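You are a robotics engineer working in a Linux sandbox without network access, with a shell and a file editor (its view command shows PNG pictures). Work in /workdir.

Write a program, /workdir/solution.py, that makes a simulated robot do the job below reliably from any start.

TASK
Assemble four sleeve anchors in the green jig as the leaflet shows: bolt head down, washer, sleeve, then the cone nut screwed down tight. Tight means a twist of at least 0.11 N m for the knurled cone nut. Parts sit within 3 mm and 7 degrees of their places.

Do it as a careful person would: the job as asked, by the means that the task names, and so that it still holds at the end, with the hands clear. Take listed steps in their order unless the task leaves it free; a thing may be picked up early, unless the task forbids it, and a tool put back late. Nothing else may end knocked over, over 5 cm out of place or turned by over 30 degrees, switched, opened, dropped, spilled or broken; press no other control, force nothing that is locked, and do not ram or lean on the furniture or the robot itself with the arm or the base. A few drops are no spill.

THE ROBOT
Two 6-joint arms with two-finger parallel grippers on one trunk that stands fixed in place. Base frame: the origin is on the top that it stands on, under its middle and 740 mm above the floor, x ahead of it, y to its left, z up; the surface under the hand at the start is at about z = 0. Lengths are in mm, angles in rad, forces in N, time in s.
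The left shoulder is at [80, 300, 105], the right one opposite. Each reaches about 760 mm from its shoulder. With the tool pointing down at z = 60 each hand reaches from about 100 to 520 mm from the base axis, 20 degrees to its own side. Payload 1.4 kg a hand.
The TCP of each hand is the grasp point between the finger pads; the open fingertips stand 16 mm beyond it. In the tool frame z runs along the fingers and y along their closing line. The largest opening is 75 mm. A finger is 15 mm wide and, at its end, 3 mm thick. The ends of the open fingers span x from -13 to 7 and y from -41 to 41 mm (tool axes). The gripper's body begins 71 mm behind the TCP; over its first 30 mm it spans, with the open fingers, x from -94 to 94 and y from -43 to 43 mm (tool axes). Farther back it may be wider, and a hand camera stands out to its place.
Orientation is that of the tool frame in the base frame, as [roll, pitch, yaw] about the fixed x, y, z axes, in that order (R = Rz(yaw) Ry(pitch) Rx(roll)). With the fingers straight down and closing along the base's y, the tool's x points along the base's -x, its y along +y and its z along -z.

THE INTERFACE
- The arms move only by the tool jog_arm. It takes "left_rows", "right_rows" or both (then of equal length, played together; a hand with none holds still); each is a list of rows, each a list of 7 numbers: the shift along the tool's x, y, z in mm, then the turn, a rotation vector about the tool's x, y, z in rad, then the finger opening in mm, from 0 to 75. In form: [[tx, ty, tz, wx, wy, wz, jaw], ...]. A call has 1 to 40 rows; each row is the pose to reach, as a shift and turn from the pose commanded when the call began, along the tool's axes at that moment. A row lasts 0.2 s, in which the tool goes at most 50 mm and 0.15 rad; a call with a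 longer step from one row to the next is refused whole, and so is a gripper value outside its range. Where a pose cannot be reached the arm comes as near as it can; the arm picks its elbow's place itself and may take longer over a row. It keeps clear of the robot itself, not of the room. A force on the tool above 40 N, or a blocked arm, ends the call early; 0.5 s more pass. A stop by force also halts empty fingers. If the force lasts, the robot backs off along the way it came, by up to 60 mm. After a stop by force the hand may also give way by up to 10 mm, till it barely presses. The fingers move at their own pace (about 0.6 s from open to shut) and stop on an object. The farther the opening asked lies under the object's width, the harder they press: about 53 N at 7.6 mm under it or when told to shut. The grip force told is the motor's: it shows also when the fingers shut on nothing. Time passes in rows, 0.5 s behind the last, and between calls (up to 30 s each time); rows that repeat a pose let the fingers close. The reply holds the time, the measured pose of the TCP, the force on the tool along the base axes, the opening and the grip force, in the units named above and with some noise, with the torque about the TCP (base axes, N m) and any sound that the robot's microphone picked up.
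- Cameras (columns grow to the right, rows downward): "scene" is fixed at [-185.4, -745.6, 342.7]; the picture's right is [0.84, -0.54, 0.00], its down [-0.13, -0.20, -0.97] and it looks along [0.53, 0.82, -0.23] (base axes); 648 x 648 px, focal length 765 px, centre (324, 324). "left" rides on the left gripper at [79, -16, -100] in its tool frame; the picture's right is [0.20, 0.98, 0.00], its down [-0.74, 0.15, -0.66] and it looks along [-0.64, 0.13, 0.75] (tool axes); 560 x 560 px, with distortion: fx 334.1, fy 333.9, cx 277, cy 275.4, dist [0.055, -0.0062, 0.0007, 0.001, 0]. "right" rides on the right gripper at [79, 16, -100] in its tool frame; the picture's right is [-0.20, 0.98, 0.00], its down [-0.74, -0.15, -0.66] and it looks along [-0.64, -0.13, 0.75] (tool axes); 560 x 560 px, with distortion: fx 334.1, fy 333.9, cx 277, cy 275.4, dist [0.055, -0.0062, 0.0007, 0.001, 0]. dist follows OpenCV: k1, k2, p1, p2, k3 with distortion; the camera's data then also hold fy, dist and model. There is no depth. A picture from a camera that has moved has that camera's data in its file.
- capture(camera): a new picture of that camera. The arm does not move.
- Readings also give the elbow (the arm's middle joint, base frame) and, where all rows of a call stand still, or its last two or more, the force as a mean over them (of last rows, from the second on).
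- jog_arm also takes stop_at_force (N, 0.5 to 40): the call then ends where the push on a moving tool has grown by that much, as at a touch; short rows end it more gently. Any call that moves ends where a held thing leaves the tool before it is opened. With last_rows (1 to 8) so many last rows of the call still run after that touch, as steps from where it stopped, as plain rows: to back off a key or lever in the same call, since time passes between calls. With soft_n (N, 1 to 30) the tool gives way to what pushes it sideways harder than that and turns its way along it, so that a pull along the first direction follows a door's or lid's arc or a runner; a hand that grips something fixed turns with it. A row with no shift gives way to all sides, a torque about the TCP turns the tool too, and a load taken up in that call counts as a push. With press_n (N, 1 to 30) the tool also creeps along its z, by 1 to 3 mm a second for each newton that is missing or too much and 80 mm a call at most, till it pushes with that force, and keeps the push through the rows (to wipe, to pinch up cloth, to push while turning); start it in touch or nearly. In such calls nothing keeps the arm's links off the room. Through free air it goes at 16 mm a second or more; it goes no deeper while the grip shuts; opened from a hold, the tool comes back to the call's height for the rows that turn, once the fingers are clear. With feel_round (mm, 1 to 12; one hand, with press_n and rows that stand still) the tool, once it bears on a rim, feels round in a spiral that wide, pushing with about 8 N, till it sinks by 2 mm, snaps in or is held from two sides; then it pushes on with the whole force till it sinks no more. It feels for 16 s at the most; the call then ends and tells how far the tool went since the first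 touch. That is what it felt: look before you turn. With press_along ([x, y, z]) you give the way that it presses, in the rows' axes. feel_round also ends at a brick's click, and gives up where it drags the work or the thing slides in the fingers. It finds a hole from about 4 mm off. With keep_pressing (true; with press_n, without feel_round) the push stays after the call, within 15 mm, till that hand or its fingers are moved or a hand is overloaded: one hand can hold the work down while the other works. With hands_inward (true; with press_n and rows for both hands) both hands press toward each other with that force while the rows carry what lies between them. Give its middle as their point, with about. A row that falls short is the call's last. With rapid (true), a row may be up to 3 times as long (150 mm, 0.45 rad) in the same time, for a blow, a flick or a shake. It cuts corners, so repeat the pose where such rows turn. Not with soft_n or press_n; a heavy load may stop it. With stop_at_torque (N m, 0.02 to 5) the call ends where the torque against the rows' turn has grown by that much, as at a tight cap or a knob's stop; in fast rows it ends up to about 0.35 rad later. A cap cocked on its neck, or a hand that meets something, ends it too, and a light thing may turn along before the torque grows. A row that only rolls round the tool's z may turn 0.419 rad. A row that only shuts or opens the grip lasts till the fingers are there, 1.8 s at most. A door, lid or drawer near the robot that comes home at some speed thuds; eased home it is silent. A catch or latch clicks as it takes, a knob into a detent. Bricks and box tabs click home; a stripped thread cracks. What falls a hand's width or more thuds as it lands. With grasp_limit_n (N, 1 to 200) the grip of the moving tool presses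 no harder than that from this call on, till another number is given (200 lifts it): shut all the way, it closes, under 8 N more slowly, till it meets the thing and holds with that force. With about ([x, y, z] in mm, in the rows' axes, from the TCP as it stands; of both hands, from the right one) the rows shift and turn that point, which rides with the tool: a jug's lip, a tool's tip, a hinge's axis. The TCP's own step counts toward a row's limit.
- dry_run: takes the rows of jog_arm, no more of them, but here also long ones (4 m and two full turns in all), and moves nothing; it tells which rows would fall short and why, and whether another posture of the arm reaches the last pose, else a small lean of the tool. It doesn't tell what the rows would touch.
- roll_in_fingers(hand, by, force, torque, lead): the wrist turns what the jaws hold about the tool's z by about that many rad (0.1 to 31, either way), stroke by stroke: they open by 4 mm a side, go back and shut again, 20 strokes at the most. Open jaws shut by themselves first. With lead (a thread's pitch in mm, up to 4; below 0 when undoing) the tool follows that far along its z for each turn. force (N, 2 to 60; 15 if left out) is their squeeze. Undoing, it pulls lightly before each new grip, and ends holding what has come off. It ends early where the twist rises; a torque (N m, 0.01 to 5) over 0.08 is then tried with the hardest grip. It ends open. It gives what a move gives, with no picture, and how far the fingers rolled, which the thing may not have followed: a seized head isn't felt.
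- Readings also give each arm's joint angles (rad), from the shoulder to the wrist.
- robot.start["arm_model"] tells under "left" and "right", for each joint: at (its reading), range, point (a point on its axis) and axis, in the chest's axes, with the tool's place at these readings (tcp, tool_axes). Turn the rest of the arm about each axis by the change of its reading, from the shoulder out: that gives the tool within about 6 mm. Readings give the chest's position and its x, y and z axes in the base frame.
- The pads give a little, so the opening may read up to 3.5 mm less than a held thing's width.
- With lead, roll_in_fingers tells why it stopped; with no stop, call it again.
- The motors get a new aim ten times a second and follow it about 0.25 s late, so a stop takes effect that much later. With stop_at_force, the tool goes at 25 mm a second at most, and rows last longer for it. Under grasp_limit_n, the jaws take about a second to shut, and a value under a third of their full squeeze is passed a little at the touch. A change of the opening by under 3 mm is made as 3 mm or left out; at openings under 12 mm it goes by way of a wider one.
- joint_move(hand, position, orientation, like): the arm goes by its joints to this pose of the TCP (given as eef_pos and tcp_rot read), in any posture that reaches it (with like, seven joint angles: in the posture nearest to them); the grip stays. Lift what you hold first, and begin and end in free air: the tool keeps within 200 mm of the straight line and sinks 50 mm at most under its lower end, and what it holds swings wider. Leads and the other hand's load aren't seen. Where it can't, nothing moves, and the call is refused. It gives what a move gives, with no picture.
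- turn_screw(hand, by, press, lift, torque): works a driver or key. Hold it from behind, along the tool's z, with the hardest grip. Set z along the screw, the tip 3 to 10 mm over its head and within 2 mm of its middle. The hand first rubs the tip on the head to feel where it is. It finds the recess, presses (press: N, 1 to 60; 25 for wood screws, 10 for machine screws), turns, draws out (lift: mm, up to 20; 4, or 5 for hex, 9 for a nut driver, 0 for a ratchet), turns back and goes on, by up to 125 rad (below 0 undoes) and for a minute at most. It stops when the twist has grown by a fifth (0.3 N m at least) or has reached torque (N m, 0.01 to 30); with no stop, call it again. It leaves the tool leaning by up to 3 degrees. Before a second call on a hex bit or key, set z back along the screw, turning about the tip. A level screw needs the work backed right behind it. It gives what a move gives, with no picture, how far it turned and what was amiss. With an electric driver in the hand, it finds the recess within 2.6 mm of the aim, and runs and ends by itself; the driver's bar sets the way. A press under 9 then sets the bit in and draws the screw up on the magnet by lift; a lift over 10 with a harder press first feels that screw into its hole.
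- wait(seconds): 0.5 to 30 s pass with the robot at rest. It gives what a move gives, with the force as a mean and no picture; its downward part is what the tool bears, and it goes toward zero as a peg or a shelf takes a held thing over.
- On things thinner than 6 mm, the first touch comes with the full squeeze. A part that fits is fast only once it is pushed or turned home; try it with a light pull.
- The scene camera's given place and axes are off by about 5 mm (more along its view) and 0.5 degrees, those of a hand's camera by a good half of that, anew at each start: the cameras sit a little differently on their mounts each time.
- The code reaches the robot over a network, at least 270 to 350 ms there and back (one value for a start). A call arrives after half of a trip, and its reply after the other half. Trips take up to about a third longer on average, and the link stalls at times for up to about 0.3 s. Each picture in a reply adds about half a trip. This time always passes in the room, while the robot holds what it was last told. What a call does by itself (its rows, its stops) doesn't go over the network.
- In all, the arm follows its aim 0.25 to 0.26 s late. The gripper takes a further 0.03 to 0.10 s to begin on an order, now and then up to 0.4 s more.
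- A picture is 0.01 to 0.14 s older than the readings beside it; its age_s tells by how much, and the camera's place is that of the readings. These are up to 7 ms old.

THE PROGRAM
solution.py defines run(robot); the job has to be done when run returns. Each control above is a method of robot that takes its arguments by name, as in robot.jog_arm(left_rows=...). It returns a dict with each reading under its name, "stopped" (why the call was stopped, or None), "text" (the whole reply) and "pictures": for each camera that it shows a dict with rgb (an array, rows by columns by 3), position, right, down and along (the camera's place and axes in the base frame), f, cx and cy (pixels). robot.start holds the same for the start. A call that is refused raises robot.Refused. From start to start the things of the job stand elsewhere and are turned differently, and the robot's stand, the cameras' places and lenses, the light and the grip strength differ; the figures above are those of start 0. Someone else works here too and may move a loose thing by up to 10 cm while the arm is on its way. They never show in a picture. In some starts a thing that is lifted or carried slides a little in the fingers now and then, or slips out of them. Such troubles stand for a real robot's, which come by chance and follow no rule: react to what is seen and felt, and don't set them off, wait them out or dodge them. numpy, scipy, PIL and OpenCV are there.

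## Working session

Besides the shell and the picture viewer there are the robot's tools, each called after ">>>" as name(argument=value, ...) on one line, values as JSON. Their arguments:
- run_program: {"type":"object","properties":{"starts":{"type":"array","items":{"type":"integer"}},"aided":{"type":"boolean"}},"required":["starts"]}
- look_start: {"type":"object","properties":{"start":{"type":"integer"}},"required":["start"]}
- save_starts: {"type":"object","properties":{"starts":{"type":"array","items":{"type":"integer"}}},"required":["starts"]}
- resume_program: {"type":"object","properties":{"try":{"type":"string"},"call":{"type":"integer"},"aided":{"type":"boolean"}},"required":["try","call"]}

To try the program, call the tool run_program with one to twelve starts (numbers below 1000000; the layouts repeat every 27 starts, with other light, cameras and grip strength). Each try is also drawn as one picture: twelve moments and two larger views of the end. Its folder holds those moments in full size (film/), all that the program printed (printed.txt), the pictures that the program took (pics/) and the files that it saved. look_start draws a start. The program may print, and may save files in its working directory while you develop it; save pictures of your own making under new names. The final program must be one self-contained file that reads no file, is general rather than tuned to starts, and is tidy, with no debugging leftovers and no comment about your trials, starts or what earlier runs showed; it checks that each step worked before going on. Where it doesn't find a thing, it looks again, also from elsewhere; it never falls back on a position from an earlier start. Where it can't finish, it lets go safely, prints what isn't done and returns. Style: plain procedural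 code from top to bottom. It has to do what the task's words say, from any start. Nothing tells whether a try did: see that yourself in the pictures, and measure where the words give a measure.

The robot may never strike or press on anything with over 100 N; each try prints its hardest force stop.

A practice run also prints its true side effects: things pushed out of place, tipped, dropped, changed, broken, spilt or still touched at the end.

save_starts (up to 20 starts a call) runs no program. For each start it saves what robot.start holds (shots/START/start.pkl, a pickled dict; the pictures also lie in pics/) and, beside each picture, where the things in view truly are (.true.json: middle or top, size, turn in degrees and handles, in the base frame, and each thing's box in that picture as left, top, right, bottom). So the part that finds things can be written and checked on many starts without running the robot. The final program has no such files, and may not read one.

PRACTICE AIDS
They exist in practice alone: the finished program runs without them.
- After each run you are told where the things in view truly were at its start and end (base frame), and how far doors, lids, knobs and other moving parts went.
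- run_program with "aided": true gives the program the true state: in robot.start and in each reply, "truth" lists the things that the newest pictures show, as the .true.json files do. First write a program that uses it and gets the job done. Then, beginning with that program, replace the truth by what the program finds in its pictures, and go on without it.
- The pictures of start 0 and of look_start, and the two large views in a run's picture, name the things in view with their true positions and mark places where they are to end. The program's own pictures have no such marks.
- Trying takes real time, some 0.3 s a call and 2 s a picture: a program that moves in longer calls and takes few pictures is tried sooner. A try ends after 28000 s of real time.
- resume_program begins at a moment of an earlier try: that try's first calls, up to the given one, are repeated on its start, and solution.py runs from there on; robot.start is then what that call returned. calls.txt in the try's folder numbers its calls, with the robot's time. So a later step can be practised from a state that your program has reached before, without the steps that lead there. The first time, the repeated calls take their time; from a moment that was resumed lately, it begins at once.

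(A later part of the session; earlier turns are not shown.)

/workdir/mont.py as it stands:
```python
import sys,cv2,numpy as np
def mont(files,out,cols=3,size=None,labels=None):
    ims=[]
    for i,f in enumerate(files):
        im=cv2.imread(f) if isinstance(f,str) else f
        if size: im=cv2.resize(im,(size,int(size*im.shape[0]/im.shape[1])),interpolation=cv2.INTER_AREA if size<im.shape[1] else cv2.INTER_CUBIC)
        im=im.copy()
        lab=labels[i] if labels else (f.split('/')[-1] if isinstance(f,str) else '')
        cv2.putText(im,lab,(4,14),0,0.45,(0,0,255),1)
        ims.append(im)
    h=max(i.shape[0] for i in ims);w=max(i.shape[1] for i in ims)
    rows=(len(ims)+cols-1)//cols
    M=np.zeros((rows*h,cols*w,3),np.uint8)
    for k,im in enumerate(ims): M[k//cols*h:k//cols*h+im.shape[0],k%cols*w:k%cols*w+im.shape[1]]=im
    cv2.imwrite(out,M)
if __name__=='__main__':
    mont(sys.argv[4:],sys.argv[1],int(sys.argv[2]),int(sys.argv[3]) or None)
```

>>> run_program(starts=[2180,2181,2182,2183,2184,2185,2186,2179,2169,2171])

```text
start 2180: the program ran to its end; ended at 1474 s after 575 calls; force stops 0; side effects: none; picture: runs/022_start2180/film.png
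truly, at the start (base frame, mm): anchor jig middle [268.0, 83.0, 14.0], turned -122.0 degrees; hex bolt middle [282.0, 410.0, 52.0], turned -104.0 degrees; broad washer middle [220.0, 426.0, 23.0], turned -104.0 degrees; anchor sleeve middle [361.0, -133.0, 9.0], turned -91.0 degrees; hex bolt middle [268.0, 355.0, 52.0], turned -104.0 degrees; broad washer middle [206.0, 370.0, 23.0], turned -104.0 degrees; anchor sleeve middle [304.0, -189.0, 41.0], turned 6.0 degrees; hex bolt middle [254.0, 299.0, 52.0], turned -104.0 degrees; broad washer middle [192.0, 315.0, 23.0], turned -104.0 degrees; anchor sleeve middle [291.0, -110.0, 41.0], turned -172.0 degrees; hex bolt middle [240.0, 244.0, 52.0], turned -104.0 degrees; broad washer middle [178.0, 260.0, 23.0], turned -104.0 degrees; anchor sleeve middle [301.0, -243.0, 41.0], turned -45.0 degrees; knurled cone nut middle [205.0, -118.0, 22.0], turned -179.0 degrees; knurled cone nut middle [320.0, -311.0, 9.0], turned 6.0 degrees; knurled cone nut middle [243.0, -100.0, 22.0], turned 32.0 degrees
truly, at the end (base frame, mm): anchor jig middle [268.0, 83.0, 14.0], turned -122.0 degrees; hex bolt middle [308.0, 147.0, 60.0], turned -126.0 degrees; broad washer middle [308.0, 147.0, 30.0], turned 84.0 degrees; anchor sleeve middle [309.0, 147.0, 61.0], turned 6.0 degrees; hex bolt middle [281.0, 104.0, 60.0], turned -126.0 degrees; broad washer middle [282.0, 104.0, 30.0], turned -26.0 degrees; anchor sleeve middle [254.0, 62.0, 61.0], turned 109.0 degrees; hex bolt middle [255.0, 62.0, 60.0], turned 54.0 degrees; broad washer middle [255.0, 62.0, 30.0], turned -86.0 degrees; anchor sleeve middle [228.0, 20.0, 61.0], turned 53.0 degrees; broad washer middle [228.0, 19.0, 30.0], turned -113.0 degrees; anchor sleeve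 middle [281.0, 104.0, 61.0], turned -18.0 degrees; knurled cone nut middle [255.0, 62.0, 100.0], turned 83.0 degrees; knurled cone nut middle [308.0, 147.0, 100.0], turned 13.0 degrees; knurled cone nut middle [228.0, 19.0, 100.0], turned -125.0 degrees; knurled cone nut middle [281.0, 104.0, 100.0], turned 18.0 degrees
anchor 1 is done, tightened to 0.20 N m
anchor 2 is done, tightened to 0.20 N m
anchor 3 is done, tightened to 0.20 N m
anchor 4 is done, tightened to 0.20 N m

start 2181: the program ran to its end; ended at 1585 s after 621 calls; force stops 0; side effects: none; picture: runs/022_start2181/film.png
truly, at the start (base frame, mm): anchor jig middle [255.0, 93.0, 14.0], turned 4.0 degrees; hex bolt middle [300.0, 483.0, 52.0], turned -96.0 degrees; broad washer middle [236.0, 489.0, 23.0], turned -96.0 degrees; anchor sleeve middle [358.0, -250.0, 9.0], turned 84.0 degrees; hex bolt middle [294.0, 426.0, 52.0], turned -96.0 degrees; broad washer middle [230.0, 433.0, 23.0], turned -96.0 degrees; anchor sleeve middle [254.0, -60.0, 41.0], turned -77.0 degrees; hex bolt middle [288.0, 369.0, 52.0], turned -96.0 degrees; broad washer middle [224.0, 376.0, 23.0], turned -96.0 degrees; anchor sleeve middle [331.0, -35.0, 29.0], turned 12.0 degrees; hex bolt middle [282.0, 313.0, 52.0], turned -96.0 degrees; broad washer middle [218.0, 319.0, 23.0], turned -96.0 degrees; anchor sleeve middle [364.0, -132.0, 9.0], turned 90.0 degrees; knurled cone nut middle [333.0, -183.0, 10.0], turned -60.0 degrees; knurled cone nut middle [178.0, -114.0, 9.0], turned 95.0 degrees; knurled cone nut middle [273.0, -260.0, 9.0], turned 1.0 degrees
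truly, at the end (base frame, mm): anchor jig middle [255.0, 93.0, 14.0], turned 3.0 degrees; hex bolt middle [330.0, 98.0, 60.0], turned 179.0 degrees; broad washer middle [329.0, 97.0, 30.0], turned -11.0 degrees; anchor sleeve middle [330.0, 97.0, 61.0], turned -95.0 degrees; hex bolt middle [280.0, 95.0, 60.0], turned -60.0 degrees; broad washer middle [280.0, 94.0, 30.0], turned -110.0 degrees; anchor sleeve middle [181.0, 88.0, 61.0], turned -48.0 degrees; hex bolt middle [230.0, 92.0, 60.0], turned -120.0 degrees; broad washer middle [231.0, 91.0, 30.0], turned -166.0 degrees; anchor sleeve middle [230.0, 92.0, 61.0], turned 17.0 degrees; broad washer middle [180.0, 88.0, 30.0], turned 98.0 degrees; anchor sleeve middle [279.0, 95.0, 61.0], turned -7.0 degrees; knurled cone nut middle [180.0, 88.0, 100.0], turned -130.0 degrees; knurled cone nut middle [280.0, 95.0, 100.0], turned 135.0 degrees; knurled cone nut middle [330.0, 98.0, 100.0], turned -20.0 degrees; knurled cone nut middle [230.0, 92.0, 100.0], turned -83.0 degrees
anchor 1 is done, tightened to 0.20 N m
anchor 2 is done, tightened to 0.20 N m
anchor 3 is done, tightened to 0.20 N m
anchor 4 is done, tightened to 0.20 N m

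start 2182: the program ran to its end; ended at 1521 s after 637 calls; force stops 0; side effects: none; picture: runs/022_start2182/film.png
truly, at the start (base frame, mm): anchor jig middle [260.0, 146.0, 14.0], turned 49.0 degrees; hex bolt middle [277.0, 482.0, 52.0], turned -72.0 degrees; broad washer middle [216.0, 463.0, 23.0], turned -72.0 degrees; anchor sleeve middle [244.0, -257.0, 29.0], turned -17.0 degrees; hex bolt middle [295.0, 428.0, 52.0], turned -72.0 degrees; broad washer middle [234.0, 409.0, 23.0], turned -72.0 degrees; anchor sleeve middle [247.0, -135.0, 41.0], turned -120.0 degrees; hex bolt middle [312.0, 374.0, 52.0], turned -72.0 degrees; broad washer middle [251.0, 354.0, 23.0], turned -72.0 degrees; anchor sleeve middle [366.0, -142.0, 9.0], turned -92.0 degrees; hex bolt middle [329.0, 319.0, 52.0], turned -72.0 degrees; broad washer middle [268.0, 300.0, 23.0], turned -72.0 degrees; anchor sleeve middle [263.0, -192.0, 41.0], turned 115.0 degrees; knurled cone nut middle [337.0, -79.0, 9.0], turned 91.0 degrees; knurled cone nut middle [213.0, -89.0, 22.0], turned -128.0 degrees; knurled cone nut middle [177.0, -37.0, 9.0], turned 86.0 degrees
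truly, at the end (base frame, mm): anchor jig middle [260.0, 146.0, 14.0], turned 49.0 degrees; hex bolt middle [309.0, 203.0, 60.0], turned 165.0 degrees; broad washer middle [309.0, 203.0, 30.0], turned -46.0 degrees; anchor sleeve middle [276.0, 165.0, 61.0], turned -144.0 degrees; hex bolt middle [276.0, 165.0, 60.0], turned -75.0 degrees; broad washer middle [277.0, 165.0, 30.0], turned -97.0 degrees; anchor sleeve middle [211.0, 90.0, 61.0], turned -133.0 degrees; hex bolt middle [244.0, 127.0, 60.0], turned -135.0 degrees; broad washer middle [244.0, 127.0, 30.0], turned -38.0 degrees; anchor sleeve middle [309.0, 203.0, 61.0], turned -106.0 degrees; broad washer middle [211.0, 89.0, 30.0], turned -124.0 degrees; anchor sleeve middle [244.0, 126.0, 61.0], turned 117.0 degrees; knurled cone nut middle [309.0, 203.0, 100.0], turned 102.0 degrees; knurled cone nut middle [211.0, 89.0, 100.0], turned 31.0 degrees; knurled cone nut middle [276.0, 165.0, 100.0], turned 113.0 degrees; knurled cone nut middle [244.0, 127.0, 100.0], turned 21.0 degrees
trouble: the nut is not where it was
anchor 1 is done, tightened to 0.20 N m
anchor 2 is done, tightened to 0.20 N m
anchor 3 is done, tightened to 0.20 N m
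anchor 4 is done, tightened to 0.20 N m

start 2183: the program ran to its end; ended at 1490 s after 599 calls; force stops 0; side effects: none; picture: runs/022_start2183/film.png
truly, at the start (base frame, mm): anchor jig middle [250.0, 119.0, 14.0], turned 15.0 degrees; hex bolt middle [278.0, 428.0, 52.0], turned -88.0 degrees; broad washer middle [214.0, 426.0, 23.0], turned -88.0 degrees; anchor sleeve middle [237.0, -118.0, 41.0], turned -60.0 degrees; hex bolt middle [280.0, 371.0, 52.0], turned -88.0 degrees; broad washer middle [216.0, 369.0, 23.0], turned -88.0 degrees; anchor sleeve middle [359.0, -285.0, 9.0], turned 90.0 degrees; hex bolt middle [281.0, 314.0, 52.0], turned -88.0 degrees; broad washer middle [217.0, 312.0, 23.0], turned -88.0 degrees; anchor sleeve middle [264.0, -254.0, 41.0], turned 100.0 degrees; hex bolt middle [283.0, 257.0, 52.0], turned -88.0 degrees; broad washer middle [219.0, 255.0, 23.0], turned -88.0 degrees; anchor sleeve middle [339.0, -222.0, 29.0], turned -108.0 degrees; knurled cone nut middle [311.0, -167.0, 22.0], turned -155.0 degrees; knurled cone nut middle [226.0, -174.0, 22.0], turned -130.0 degrees; knurled cone nut middle [241.0, -305.0, 10.0], turned 89.0 degrees
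truly, at the end (base frame, mm): anchor jig middle [250.0, 119.0, 14.0], turned 15.0 degrees; hex bolt middle [323.0, 138.0, 60.0], turned -48.0 degrees; broad washer middle [323.0, 138.0, 30.0], turned -78.0 degrees; anchor sleeve middle [177.0, 101.0, 61.0], turned 12.0 degrees; hex bolt middle [274.0, 125.0, 60.0], turned -48.0 degrees; broad washer middle [274.0, 126.0, 30.0], turned -147.0 degrees; anchor sleeve middle [323.0, 138.0, 61.0], turned -25.0 degrees; hex bolt middle [226.0, 113.0, 60.0], turned -109.0 degrees; broad washer middle [226.0, 113.0, 30.0], turned -104.0 degrees; anchor sleeve middle [274.0, 126.0, 61.0], turned -62.0 degrees; hex bolt middle [177.0, 100.0, 60.0], turned -108.0 degrees; broad washer middle [177.0, 99.0, 30.0], turned 92.0 degrees; anchor sleeve middle [226.0, 113.0, 61.0], turned -16.0 degrees; knurled cone nut middle [226.0, 113.0, 100.0], turned 142.0 degrees; knurled cone nut middle [177.0, 100.0, 100.0], turned -133.0 degrees; knurled cone nut middle [323.0, 138.0, 100.0], turned 20.0 degrees
anchor 1 is done, tightened to 0.20 N m
anchor 2 is done, tightened to 0.20 N m
anchor 3 is done, tightened to 0.20 N m
anchor 4 is done, tightened to 0.20 N m

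start 2184: the program ran to its end; ended at 1604 s after 626 calls; force stops 0; side effects: none; picture: runs/022_start2184/film.png
truly, at the start (base frame, mm): anchor jig middle [220.0, 137.0, 14.0], turned 104.0 degrees; hex bolt middle [307.0, 471.0, 52.0], turned -95.0 degrees; broad washer middle [243.0, 477.0, 23.0], turned -95.0 degrees; anchor sleeve middle [274.0, -116.0, 41.0], turned -141.0 degrees; hex bolt middle [302.0, 414.0, 52.0], turned -95.0 degrees; broad washer middle [238.0, 420.0, 23.0], turned -95.0 degrees; anchor sleeve middle [329.0, -97.0, 29.0], turned -67.0 degrees; hex bolt middle [296.0, 358.0, 52.0], turned -95.0 degrees; broad washer middle [233.0, 364.0, 23.0], turned -95.0 degrees; anchor sleeve middle [363.0, -197.0, 9.0], turned 92.0 degrees; hex bolt middle [291.0, 301.0, 52.0], turned -95.0 degrees; broad washer middle [227.0, 307.0, 23.0], turned -95.0 degrees; knurled cone nut middle [253.0, -53.0, 22.0], turned -30.0 degrees; knurled cone nut middle [338.0, -151.0, 9.0], turned 85.0 degrees; hex bolt board middle [267.0, 389.0, 14.0], turned -95.0 degrees; anchor leaflet middle [478.0, 196.0, 133.0], turned -86.0 degrees
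truly, at the end (base frame, mm): anchor jig middle [220.0, 137.0, 14.0], turned 104.0 degrees; hex bolt middle [238.0, 64.0, 60.0], turned -80.0 degrees; broad washer middle [238.0, 65.0, 30.0], turned -133.0 degrees; anchor sleeve middle [214.0, 162.0, 61.0], turned -31.0 degrees; hex bolt middle [226.0, 113.0, 60.0], turned -20.0 degrees; broad washer middle [226.0, 113.0, 30.0], turned 106.0 degrees; anchor sleeve middle [202.0, 210.0, 61.0], turned -44.0 degrees; hex bolt middle [214.0, 161.0, 60.0], turned -140.0 degrees; broad washer middle [215.0, 161.0, 30.0], turned 133.0 degrees; anchor sleeve middle [226.0, 113.0, 61.0], turned 63.0 degrees; hex bolt middle [202.0, 210.0, 60.0], turned -141.0 degrees; broad washer middle [202.0, 210.0, 30.0], turned -78.0 degrees; anchor sleeve middle [237.0, 64.0, 61.0], turned -15.0 degrees; knurled cone nut middle [202.0, 210.0, 100.0], turned -43.0 degrees; knurled cone nut middle [238.0, 64.0, 100.0], turned 126.0 degrees; knurled cone nut middle [226.0, 113.0, 100.0], turned 179.0 degrees
trouble: the nut is not where it was
anchor 1 is done, tightened to 0.20 N m
anchor 2 is done, tightened to 0.20 N m
anchor 3 is done, tightened to 0.20 N m
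anchor 4 is done, tightened to 0.20 N m

start 2185: the program ran to its end; ended at 1558 s after 613 calls; force stops 0; side effects: none; picture: runs/022_start2185/film.png
truly, at the start (base frame, mm): anchor jig middle [196.0, 105.0, 14.0], turned -9.0 degrees; hex bolt middle [290.0, 417.0, 52.0], turned -79.0 degrees; broad washer middle [228.0, 405.0, 23.0], turned -79.0 degrees; anchor sleeve middle [302.0, -332.0, 9.0], turned -176.0 degrees; hex bolt middle [301.0, 361.0, 52.0], turned -79.0 degrees; broad washer middle [238.0, 349.0, 23.0], turned -79.0 degrees; anchor sleeve middle [266.0, -175.0, 41.0], turned -128.0 degrees; hex bolt middle [312.0, 305.0, 52.0], turned -79.0 degrees; broad washer middle [249.0, 293.0, 23.0], turned -79.0 degrees; anchor sleeve middle [340.0, -202.0, 29.0], turned 123.0 degrees; hex bolt middle [322.0, 249.0, 52.0], turned -79.0 degrees; broad washer middle [259.0, 237.0, 23.0], turned -79.0 degrees; anchor sleeve middle [358.0, -138.0, 9.0], turned 96.0 degrees; knurled cone nut middle [227.0, -100.0, 22.0], turned -85.0 degrees; knurled cone nut middle [263.0, -98.0, 22.0], turned -68.0 degrees; knurled cone nut middle [258.0, -244.0, 22.0], turned 48.0 degrees
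truly, at the end (base frame, mm): anchor jig middle [196.0, 105.0, 14.0], turned -9.0 degrees; broad washer middle [270.0, 94.0, 30.0], turned -95.0 degrees; anchor sleeve middle [221.0, 101.0, 61.0], turned -91.0 degrees; hex bolt middle [221.0, 101.0, 60.0], turned -72.0 degrees; broad washer middle [221.0, 100.0, 30.0], turned -82.0 degrees; anchor sleeve middle [122.0, 116.0, 61.0], turned -42.0 degrees; hex bolt middle [171.0, 109.0, 60.0], turned -131.0 degrees; broad washer middle [172.0, 108.0, 30.0], turned -76.0 degrees; anchor sleeve middle [172.0, 109.0, 61.0], turned 127.0 degrees; hex bolt middle [122.0, 116.0, 60.0], turned -72.0 degrees; broad washer middle [122.0, 116.0, 30.0], turned -124.0 degrees; anchor sleeve middle [269.0, 93.0, 61.0], turned 154.0 degrees; knurled cone nut middle [122.0, 117.0, 100.0], turned 52.0 degrees; knurled cone nut middle [171.0, 109.0, 100.0], turned -139.0 degrees; knurled cone nut middle [270.0, 93.0, 100.0], turned -138.0 degrees; knurled cone nut middle [221.0, 101.0, 100.0], turned 2.0 degrees
anchor 1 is done, tightened to 0.20 N m
anchor 2 is done, tightened to 0.20 N m
anchor 3 is done, tightened to 0.20 N m
anchor 4 is done, tightened to 0.20 N m

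start 2186: the program ran to its end; ended at 1514 s after 640 calls; force stops 0; side effects: none; picture: runs/022_start2186/film.png
truly, at the start (base frame, mm): anchor jig middle [267.0, 126.0, 14.0], turned -107.0 degrees; hex bolt middle [275.0, 481.0, 52.0], turned -87.0 degrees; broad washer middle [211.0, 478.0, 23.0], turned -87.0 degrees; anchor sleeve middle [266.0, -72.0, 41.0], turned -29.0 degrees; hex bolt middle [278.0, 424.0, 52.0], turned -87.0 degrees; broad washer middle [214.0, 421.0, 23.0], turned -87.0 degrees; anchor sleeve middle [191.0, -103.0, 29.0], turned -129.0 degrees; hex bolt middle [281.0, 367.0, 52.0], turned -87.0 degrees; broad washer middle [217.0, 364.0, 23.0], turned -87.0 degrees; anchor sleeve middle [277.0, -111.0, 41.0], turned -40.0 degrees; hex bolt middle [284.0, 310.0, 52.0], turned -87.0 degrees; broad washer middle [220.0, 307.0, 23.0], turned -87.0 degrees; anchor sleeve middle [258.0, -212.0, 41.0], turned -84.0 degrees; knurled cone nut middle [259.0, -161.0, 22.0], turned 92.0 degrees; knurled cone nut middle [247.0, -259.0, 9.0], turned -179.0 degrees; hex bolt board middle [248.0, 394.0, 14.0], turned -87.0 degrees
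truly, at the end (base frame, mm): anchor jig middle [267.0, 126.0, 14.0], turned -107.0 degrees; hex bolt middle [289.0, 198.0, 60.0], turned -51.0 degrees; broad washer middle [289.0, 197.0, 30.0], turned 105.0 degrees; anchor sleeve middle [245.0, 55.0, 61.0], turned -1.0 degrees; hex bolt middle [274.0, 150.0, 60.0], turned -51.0 degrees; broad washer middle [275.0, 150.0, 30.0], turned -43.0 degrees; anchor sleeve middle [273.0, 150.0, 61.0], turned -154.0 degrees; hex bolt middle [260.0, 102.0, 60.0], turned -50.0 degrees; broad washer middle [260.0, 101.0, 30.0], turned -171.0 degrees; anchor sleeve middle [260.0, 103.0, 61.0], turned -30.0 degrees; broad washer middle [245.0, 54.0, 30.0], turned 139.0 degrees; anchor sleeve middle [288.0, 198.0, 61.0], turned -108.0 degrees; knurled cone nut middle [289.0, 198.0, 100.0], turned -103.0 degrees; knurled cone nut middle [274.0, 150.0, 100.0], turned -158.0 degrees; knurled cone nut middle [260.0, 102.0, 100.0], turned 169.0 degrees; hex bolt board middle [248.0, 394.0, 14.0], turned -87.0 degrees
anchor 1 is done, tightened to 0.20 N m
anchor 2 is done, tightened to 0.20 N m
anchor 3 is done, tightened to 0.20 N m
anchor 4 is done, tightened to 0.20 N m

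start 2179: the program ran to its end; ended at 1509 s after 621 calls; force stops 0; side effects: none; picture: runs/022_start2179/film.png
truly, at the start (base frame, mm): anchor jig middle [227.0, 179.0, 14.0], turned 165.0 degrees; hex bolt middle [298.0, 487.0, 52.0], turned -80.0 degrees; broad washer middle [235.0, 476.0, 23.0], turned -80.0 degrees; anchor sleeve middle [254.0, -120.0, 41.0], turned 60.0 degrees; hex bolt middle [308.0, 431.0, 52.0], turned -80.0 degrees; broad washer middle [245.0, 419.0, 23.0], turned -80.0 degrees; anchor sleeve middle [191.0, -49.0, 29.0], turned -139.0 degrees; hex bolt middle [318.0, 374.0, 52.0], turned -80.0 degrees; broad washer middle [255.0, 363.0, 23.0], turned -80.0 degrees; hex bolt middle [328.0, 318.0, 52.0], turned -80.0 degrees; broad washer middle [265.0, 307.0, 23.0], turned -80.0 degrees; anchor sleeve middle [366.0, -43.0, 9.0], turned -87.0 degrees; knurled cone nut middle [285.0, -81.0, 22.0], turned -83.0 degrees; knurled cone nut middle [338.0, -197.0, 10.0], turned 153.0 degrees; hex bolt board middle [281.0, 397.0, 14.0], turned -80.0 degrees; anchor leaflet middle [517.0, 123.0, 133.0], turned -96.0 degrees
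truly, at the end (base frame, mm): anchor jig middle [227.0, 179.0, 14.0], turned 165.0 degrees; broad washer middle [300.0, 160.0, 30.0], turned -20.0 degrees; anchor sleeve middle [203.0, 185.0, 61.0], turned 67.0 degrees; hex bolt middle [251.0, 172.0, 60.0], turned -20.0 degrees; broad washer middle [252.0, 173.0, 30.0], turned -138.0 degrees; anchor sleeve middle [154.0, 199.0, 61.0], turned -97.0 degrees; hex bolt middle [203.0, 186.0, 60.0], turned -19.0 degrees; broad washer middle [203.0, 185.0, 30.0], turned -111.0 degrees; anchor sleeve middle [250.0, 172.0, 61.0], turned -125.0 degrees; hex bolt middle [155.0, 199.0, 60.0], turned 162.0 degrees; broad washer middle [155.0, 199.0, 30.0], turned -99.0 degrees; anchor sleeve middle [300.0, 160.0, 61.0], turned 50.0 degrees; knurled cone nut middle [155.0, 199.0, 100.0], turned 173.0 degrees; knurled cone nut middle [251.0, 172.0, 100.0], turned 81.0 degrees; knurled cone nut middle [203.0, 186.0, 100.0], turned 86.0 degrees; knurled cone nut middle [299.0, 159.0, 100.0], turned 95.0 degrees
trouble: the washer has left the fingers
trouble: the sleeve has left the fingers
anchor 1 is done, tightened to 0.20 N m
anchor 2 is done, tightened to 0.20 N m
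anchor 3 is done, tightened to 0.20 N m
anchor 4 is done, tightened to 0.20 N m

start 2169: the program ran to its end; ended at 1629 s after 691 calls; force stops 0; side effects: none; picture: runs/022_start2169/film.png
truly, at the start (base frame, mm): anchor jig middle [200.0, 56.0, 14.0], turned -172.0 degrees; hex bolt middle [308.0, 357.0, 52.0], turned -83.0 degrees; broad washer middle [244.0, 349.0, 23.0], turned -83.0 degrees; anchor sleeve middle [331.0, -234.0, 29.0], turned 31.0 degrees; hex bolt middle [314.0, 300.0, 52.0], turned -83.0 degrees; broad washer middle [251.0, 293.0, 23.0], turned -83.0 degrees; anchor sleeve middle [330.0, -198.0, 29.0], turned -113.0 degrees; hex bolt middle [321.0, 244.0, 52.0], turned -83.0 degrees; broad washer middle [257.0, 236.0, 23.0], turned -83.0 degrees; anchor sleeve middle [255.0, -285.0, 41.0], turned 179.0 degrees; hex bolt middle [327.0, 187.0, 52.0], turned -83.0 degrees; broad washer middle [264.0, 180.0, 23.0], turned -83.0 degrees; anchor sleeve middle [361.0, -140.0, 9.0], turned 87.0 degrees; knurled cone nut middle [263.0, -319.0, 22.0], turned 99.0 degrees; knurled cone nut middle [253.0, -243.0, 22.0], turned 163.0 degrees; knurled cone nut middle [334.0, -329.0, 9.0], turned 91.0 degrees
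truly, at the end (base frame, mm): anchor jig middle [200.0, 56.0, 14.0], turned -172.0 degrees; hex bolt middle [274.0, 66.0, 60.0], turned -116.0 degrees; broad washer middle [275.0, 66.0, 30.0], turned -66.0 degrees; anchor sleeve middle [174.0, 52.0, 61.0], turned 164.0 degrees; hex bolt middle [225.0, 59.0, 60.0], turned -57.0 degrees; broad washer middle [225.0, 59.0, 30.0], turned -98.0 degrees; anchor sleeve middle [126.0, 47.0, 61.0], turned -79.0 degrees; hex bolt middle [175.0, 53.0, 60.0], turned -57.0 degrees; broad washer middle [175.0, 53.0, 30.0], turned -96.0 degrees; anchor sleeve middle [224.0, 59.0, 61.0], turned -102.0 degrees; broad washer middle [126.0, 46.0, 30.0], turned -150.0 degrees; anchor sleeve middle [273.0, 66.0, 61.0], turned -147.0 degrees; knurled cone nut middle [175.0, 53.0, 100.0], turned 118.0 degrees; knurled cone nut middle [225.0, 59.0, 100.0], turned -160.0 degrees; knurled cone nut middle [126.0, 46.0, 100.0], turned -12.0 degrees; knurled cone nut middle [274.0, 66.0, 100.0], turned 42.0 degrees
trouble: the nut is not where it was
trouble: the nut has left the fingers
trouble: the jig does not show where it was
trouble: the nut is not where it was
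anchor 1 is done, tightened to 0.20 N m
anchor 2 is done, tightened to 0.20 N m
anchor 3 is done, tightened to 0.20 N m
anchor 4 is done, tightened to 0.20 N m

start 2171: the program ran to its end; ended at 1578 s after 627 calls; force stops 0; side effects: none; picture: runs/022_start2171/film.png
truly, at the start (base frame, mm): anchor jig middle [192.0, 191.0, 14.0], turned 109.0 degrees; hex bolt middle [284.0, 533.0, 52.0], turned -86.0 degrees; broad washer middle [221.0, 528.0, 23.0], turned -86.0 degrees; anchor sleeve middle [292.0, 6.0, 41.0], turned -90.0 degrees; hex bolt middle [289.0, 476.0, 52.0], turned -86.0 degrees; broad washer middle [225.0, 471.0, 23.0], turned -86.0 degrees; anchor sleeve middle [248.0, -158.0, 41.0], turned 153.0 degrees; hex bolt middle [293.0, 419.0, 52.0], turned -86.0 degrees; broad washer middle [229.0, 415.0, 23.0], turned -86.0 degrees; anchor sleeve middle [255.0, -104.0, 41.0], turned 44.0 degrees; hex bolt middle [297.0, 362.0, 52.0], turned -86.0 degrees; broad washer middle [233.0, 358.0, 23.0], turned -86.0 degrees; anchor sleeve middle [287.0, -231.0, 9.0], turned 178.0 degrees; knurled cone nut middle [212.0, 8.0, 22.0], turned -63.0 degrees; knurled cone nut middle [339.0, -56.0, 10.0], turned -32.0 degrees; knurled cone nut middle [337.0, -146.0, 9.0], turned -95.0 degrees
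truly, at the end (base frame, mm): anchor jig middle [192.0, 191.0, 14.0], turned 109.0 degrees; hex bolt middle [216.0, 120.0, 60.0], turned -75.0 degrees; broad washer middle [216.0, 120.0, 30.0], turned -165.0 degrees; anchor sleeve middle [167.0, 262.0, 61.0], turned 23.0 degrees; hex bolt middle [200.0, 167.0, 60.0], turned -134.0 degrees; broad washer middle [200.0, 168.0, 30.0], turned 135.0 degrees; anchor sleeve middle [200.0, 168.0, 61.0], turned -111.0 degrees; hex bolt middle [184.0, 215.0, 60.0], turned -15.0 degrees; broad washer middle [185.0, 215.0, 30.0], turned 142.0 degrees; anchor sleeve middle [184.0, 216.0, 61.0], turned 107.0 degrees; hex bolt middle [168.0, 262.0, 60.0], turned -14.0 degrees; broad washer middle [168.0, 262.0, 30.0], turned 4.0 degrees; anchor sleeve middle [216.0, 120.0, 61.0], turned 176.0 degrees; knurled cone nut middle [168.0, 262.0, 100.0], turned -158.0 degrees; knurled cone nut middle [184.0, 215.0, 100.0], turned 153.0 degrees; knurled cone nut middle [216.0, 120.0, 100.0], turned -75.0 degrees
trouble: the arm did not get there: there is no clear way
trouble: the arm did not get there: there is no clear way
anchor 1 is done, tightened to 0.20 N m
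anchor 2 is done, tightened to 0.20 N m
anchor 3 is done, tightened to 0.20 N m
anchor 4 is done, tightened to 0.20 N m
```

```bash
cd /workdir; cmp solution.py runs/022_start2171/solution.py && cmp solution.py runs/021_start1082/solution.py && echo "solution.py is the tried one"; grep -n -i "say(\|open(\|pickle\|traceback\|truth\|debug\|start [0-9]" solution.py; grep -h "trouble" runs/021*/printed.txt runs/022*/printed.txt | sort | uniq -c; grep -l "left the fingers" runs/021*/printed.txt runs/022*/printed.txt | wc -l; python - <<'E'
import glob,cv2,os
from mont import mont
ims=[];labs=[]
for s in (2183,2184,2186,2171):
    fs=sorted(glob.glob(f'runs/022_start{s}/pics/*.png'),key=lambda f:int(os.path.basename(f).split('_')[0]))
    for f in fs[-2:]:
        ims.append(cv2.resize(cv2.imread(f)[:330,30:530],None,fx=0.95,fy=0.95,interpolation=cv2.INTER_AREA));labs.append(f'{s} {os.path.basename(f)}')
mont(ims,'v/a.png',4,None,labs)
E
```

```text
solution.py is the tried one
      3 trouble: the arm did not get there: there is no clear way
      1 trouble: the jig does not show where it was
      2 trouble: the nut does not show well in the fingers
      3 trouble: the nut has left the fingers
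      5 trouble: the nut is not where it was
      1 trouble: the nut points the other way
      1 trouble: the sleeve does not go in
      2 trouble: the sleeve has left the fingers
      1 trouble: the sleeve is not where it was
      2 trouble: the washer has left the fingers
6
```

View /workdir/v/a.png

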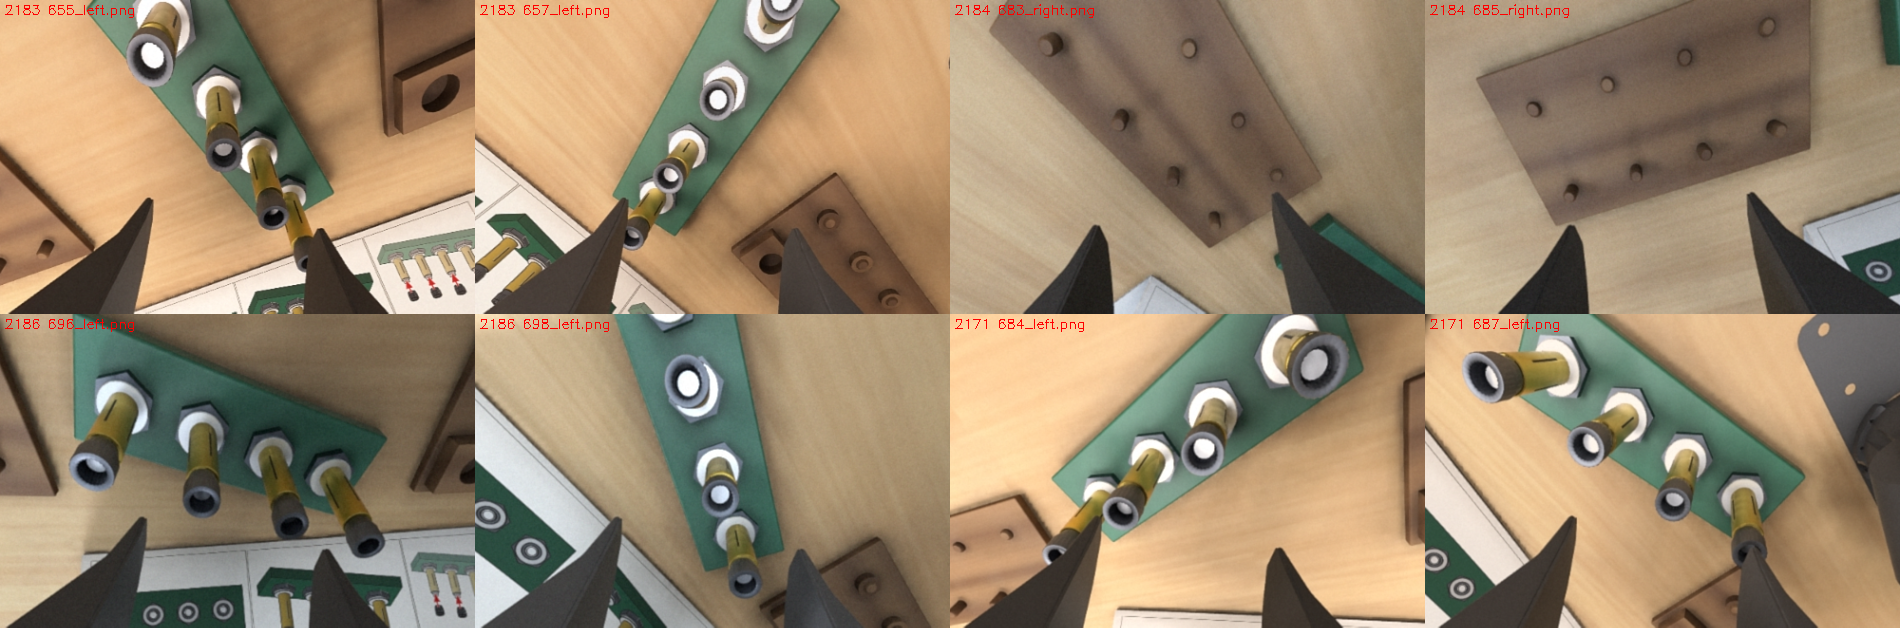

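```bash
cd /workdir; python - <<'E'
import glob,cv2,os
from mont import mont
fs=sorted(glob.glob('runs/022_start2184/pics/*.png'),key=lambda f:int(os.path.basename(f).split('_')[0]))[-8:-2]
mont([cv2.imread(f)[:330,30:530] for f in fs],'v/a.png',3,None,[os.path.basename(f) for f in fs])
E
```

```text
(no output)
```

View /workdir/v/a.png

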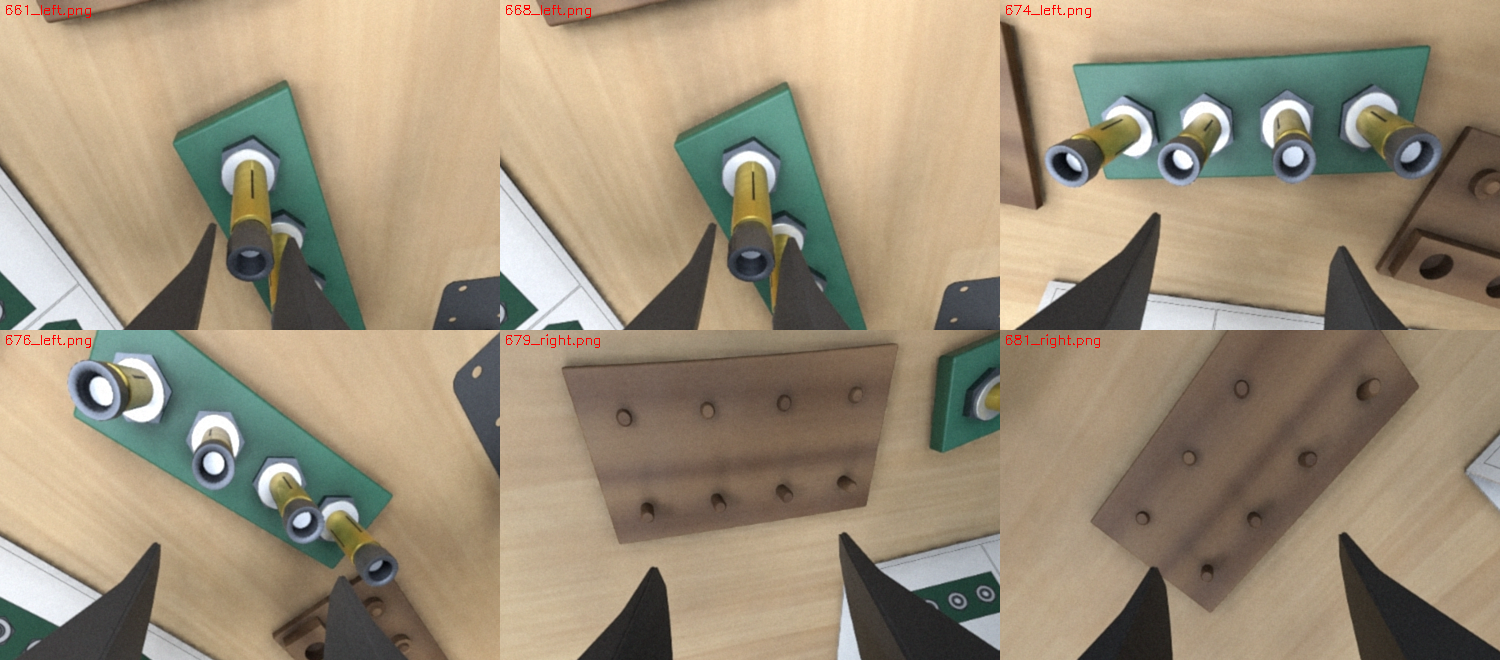

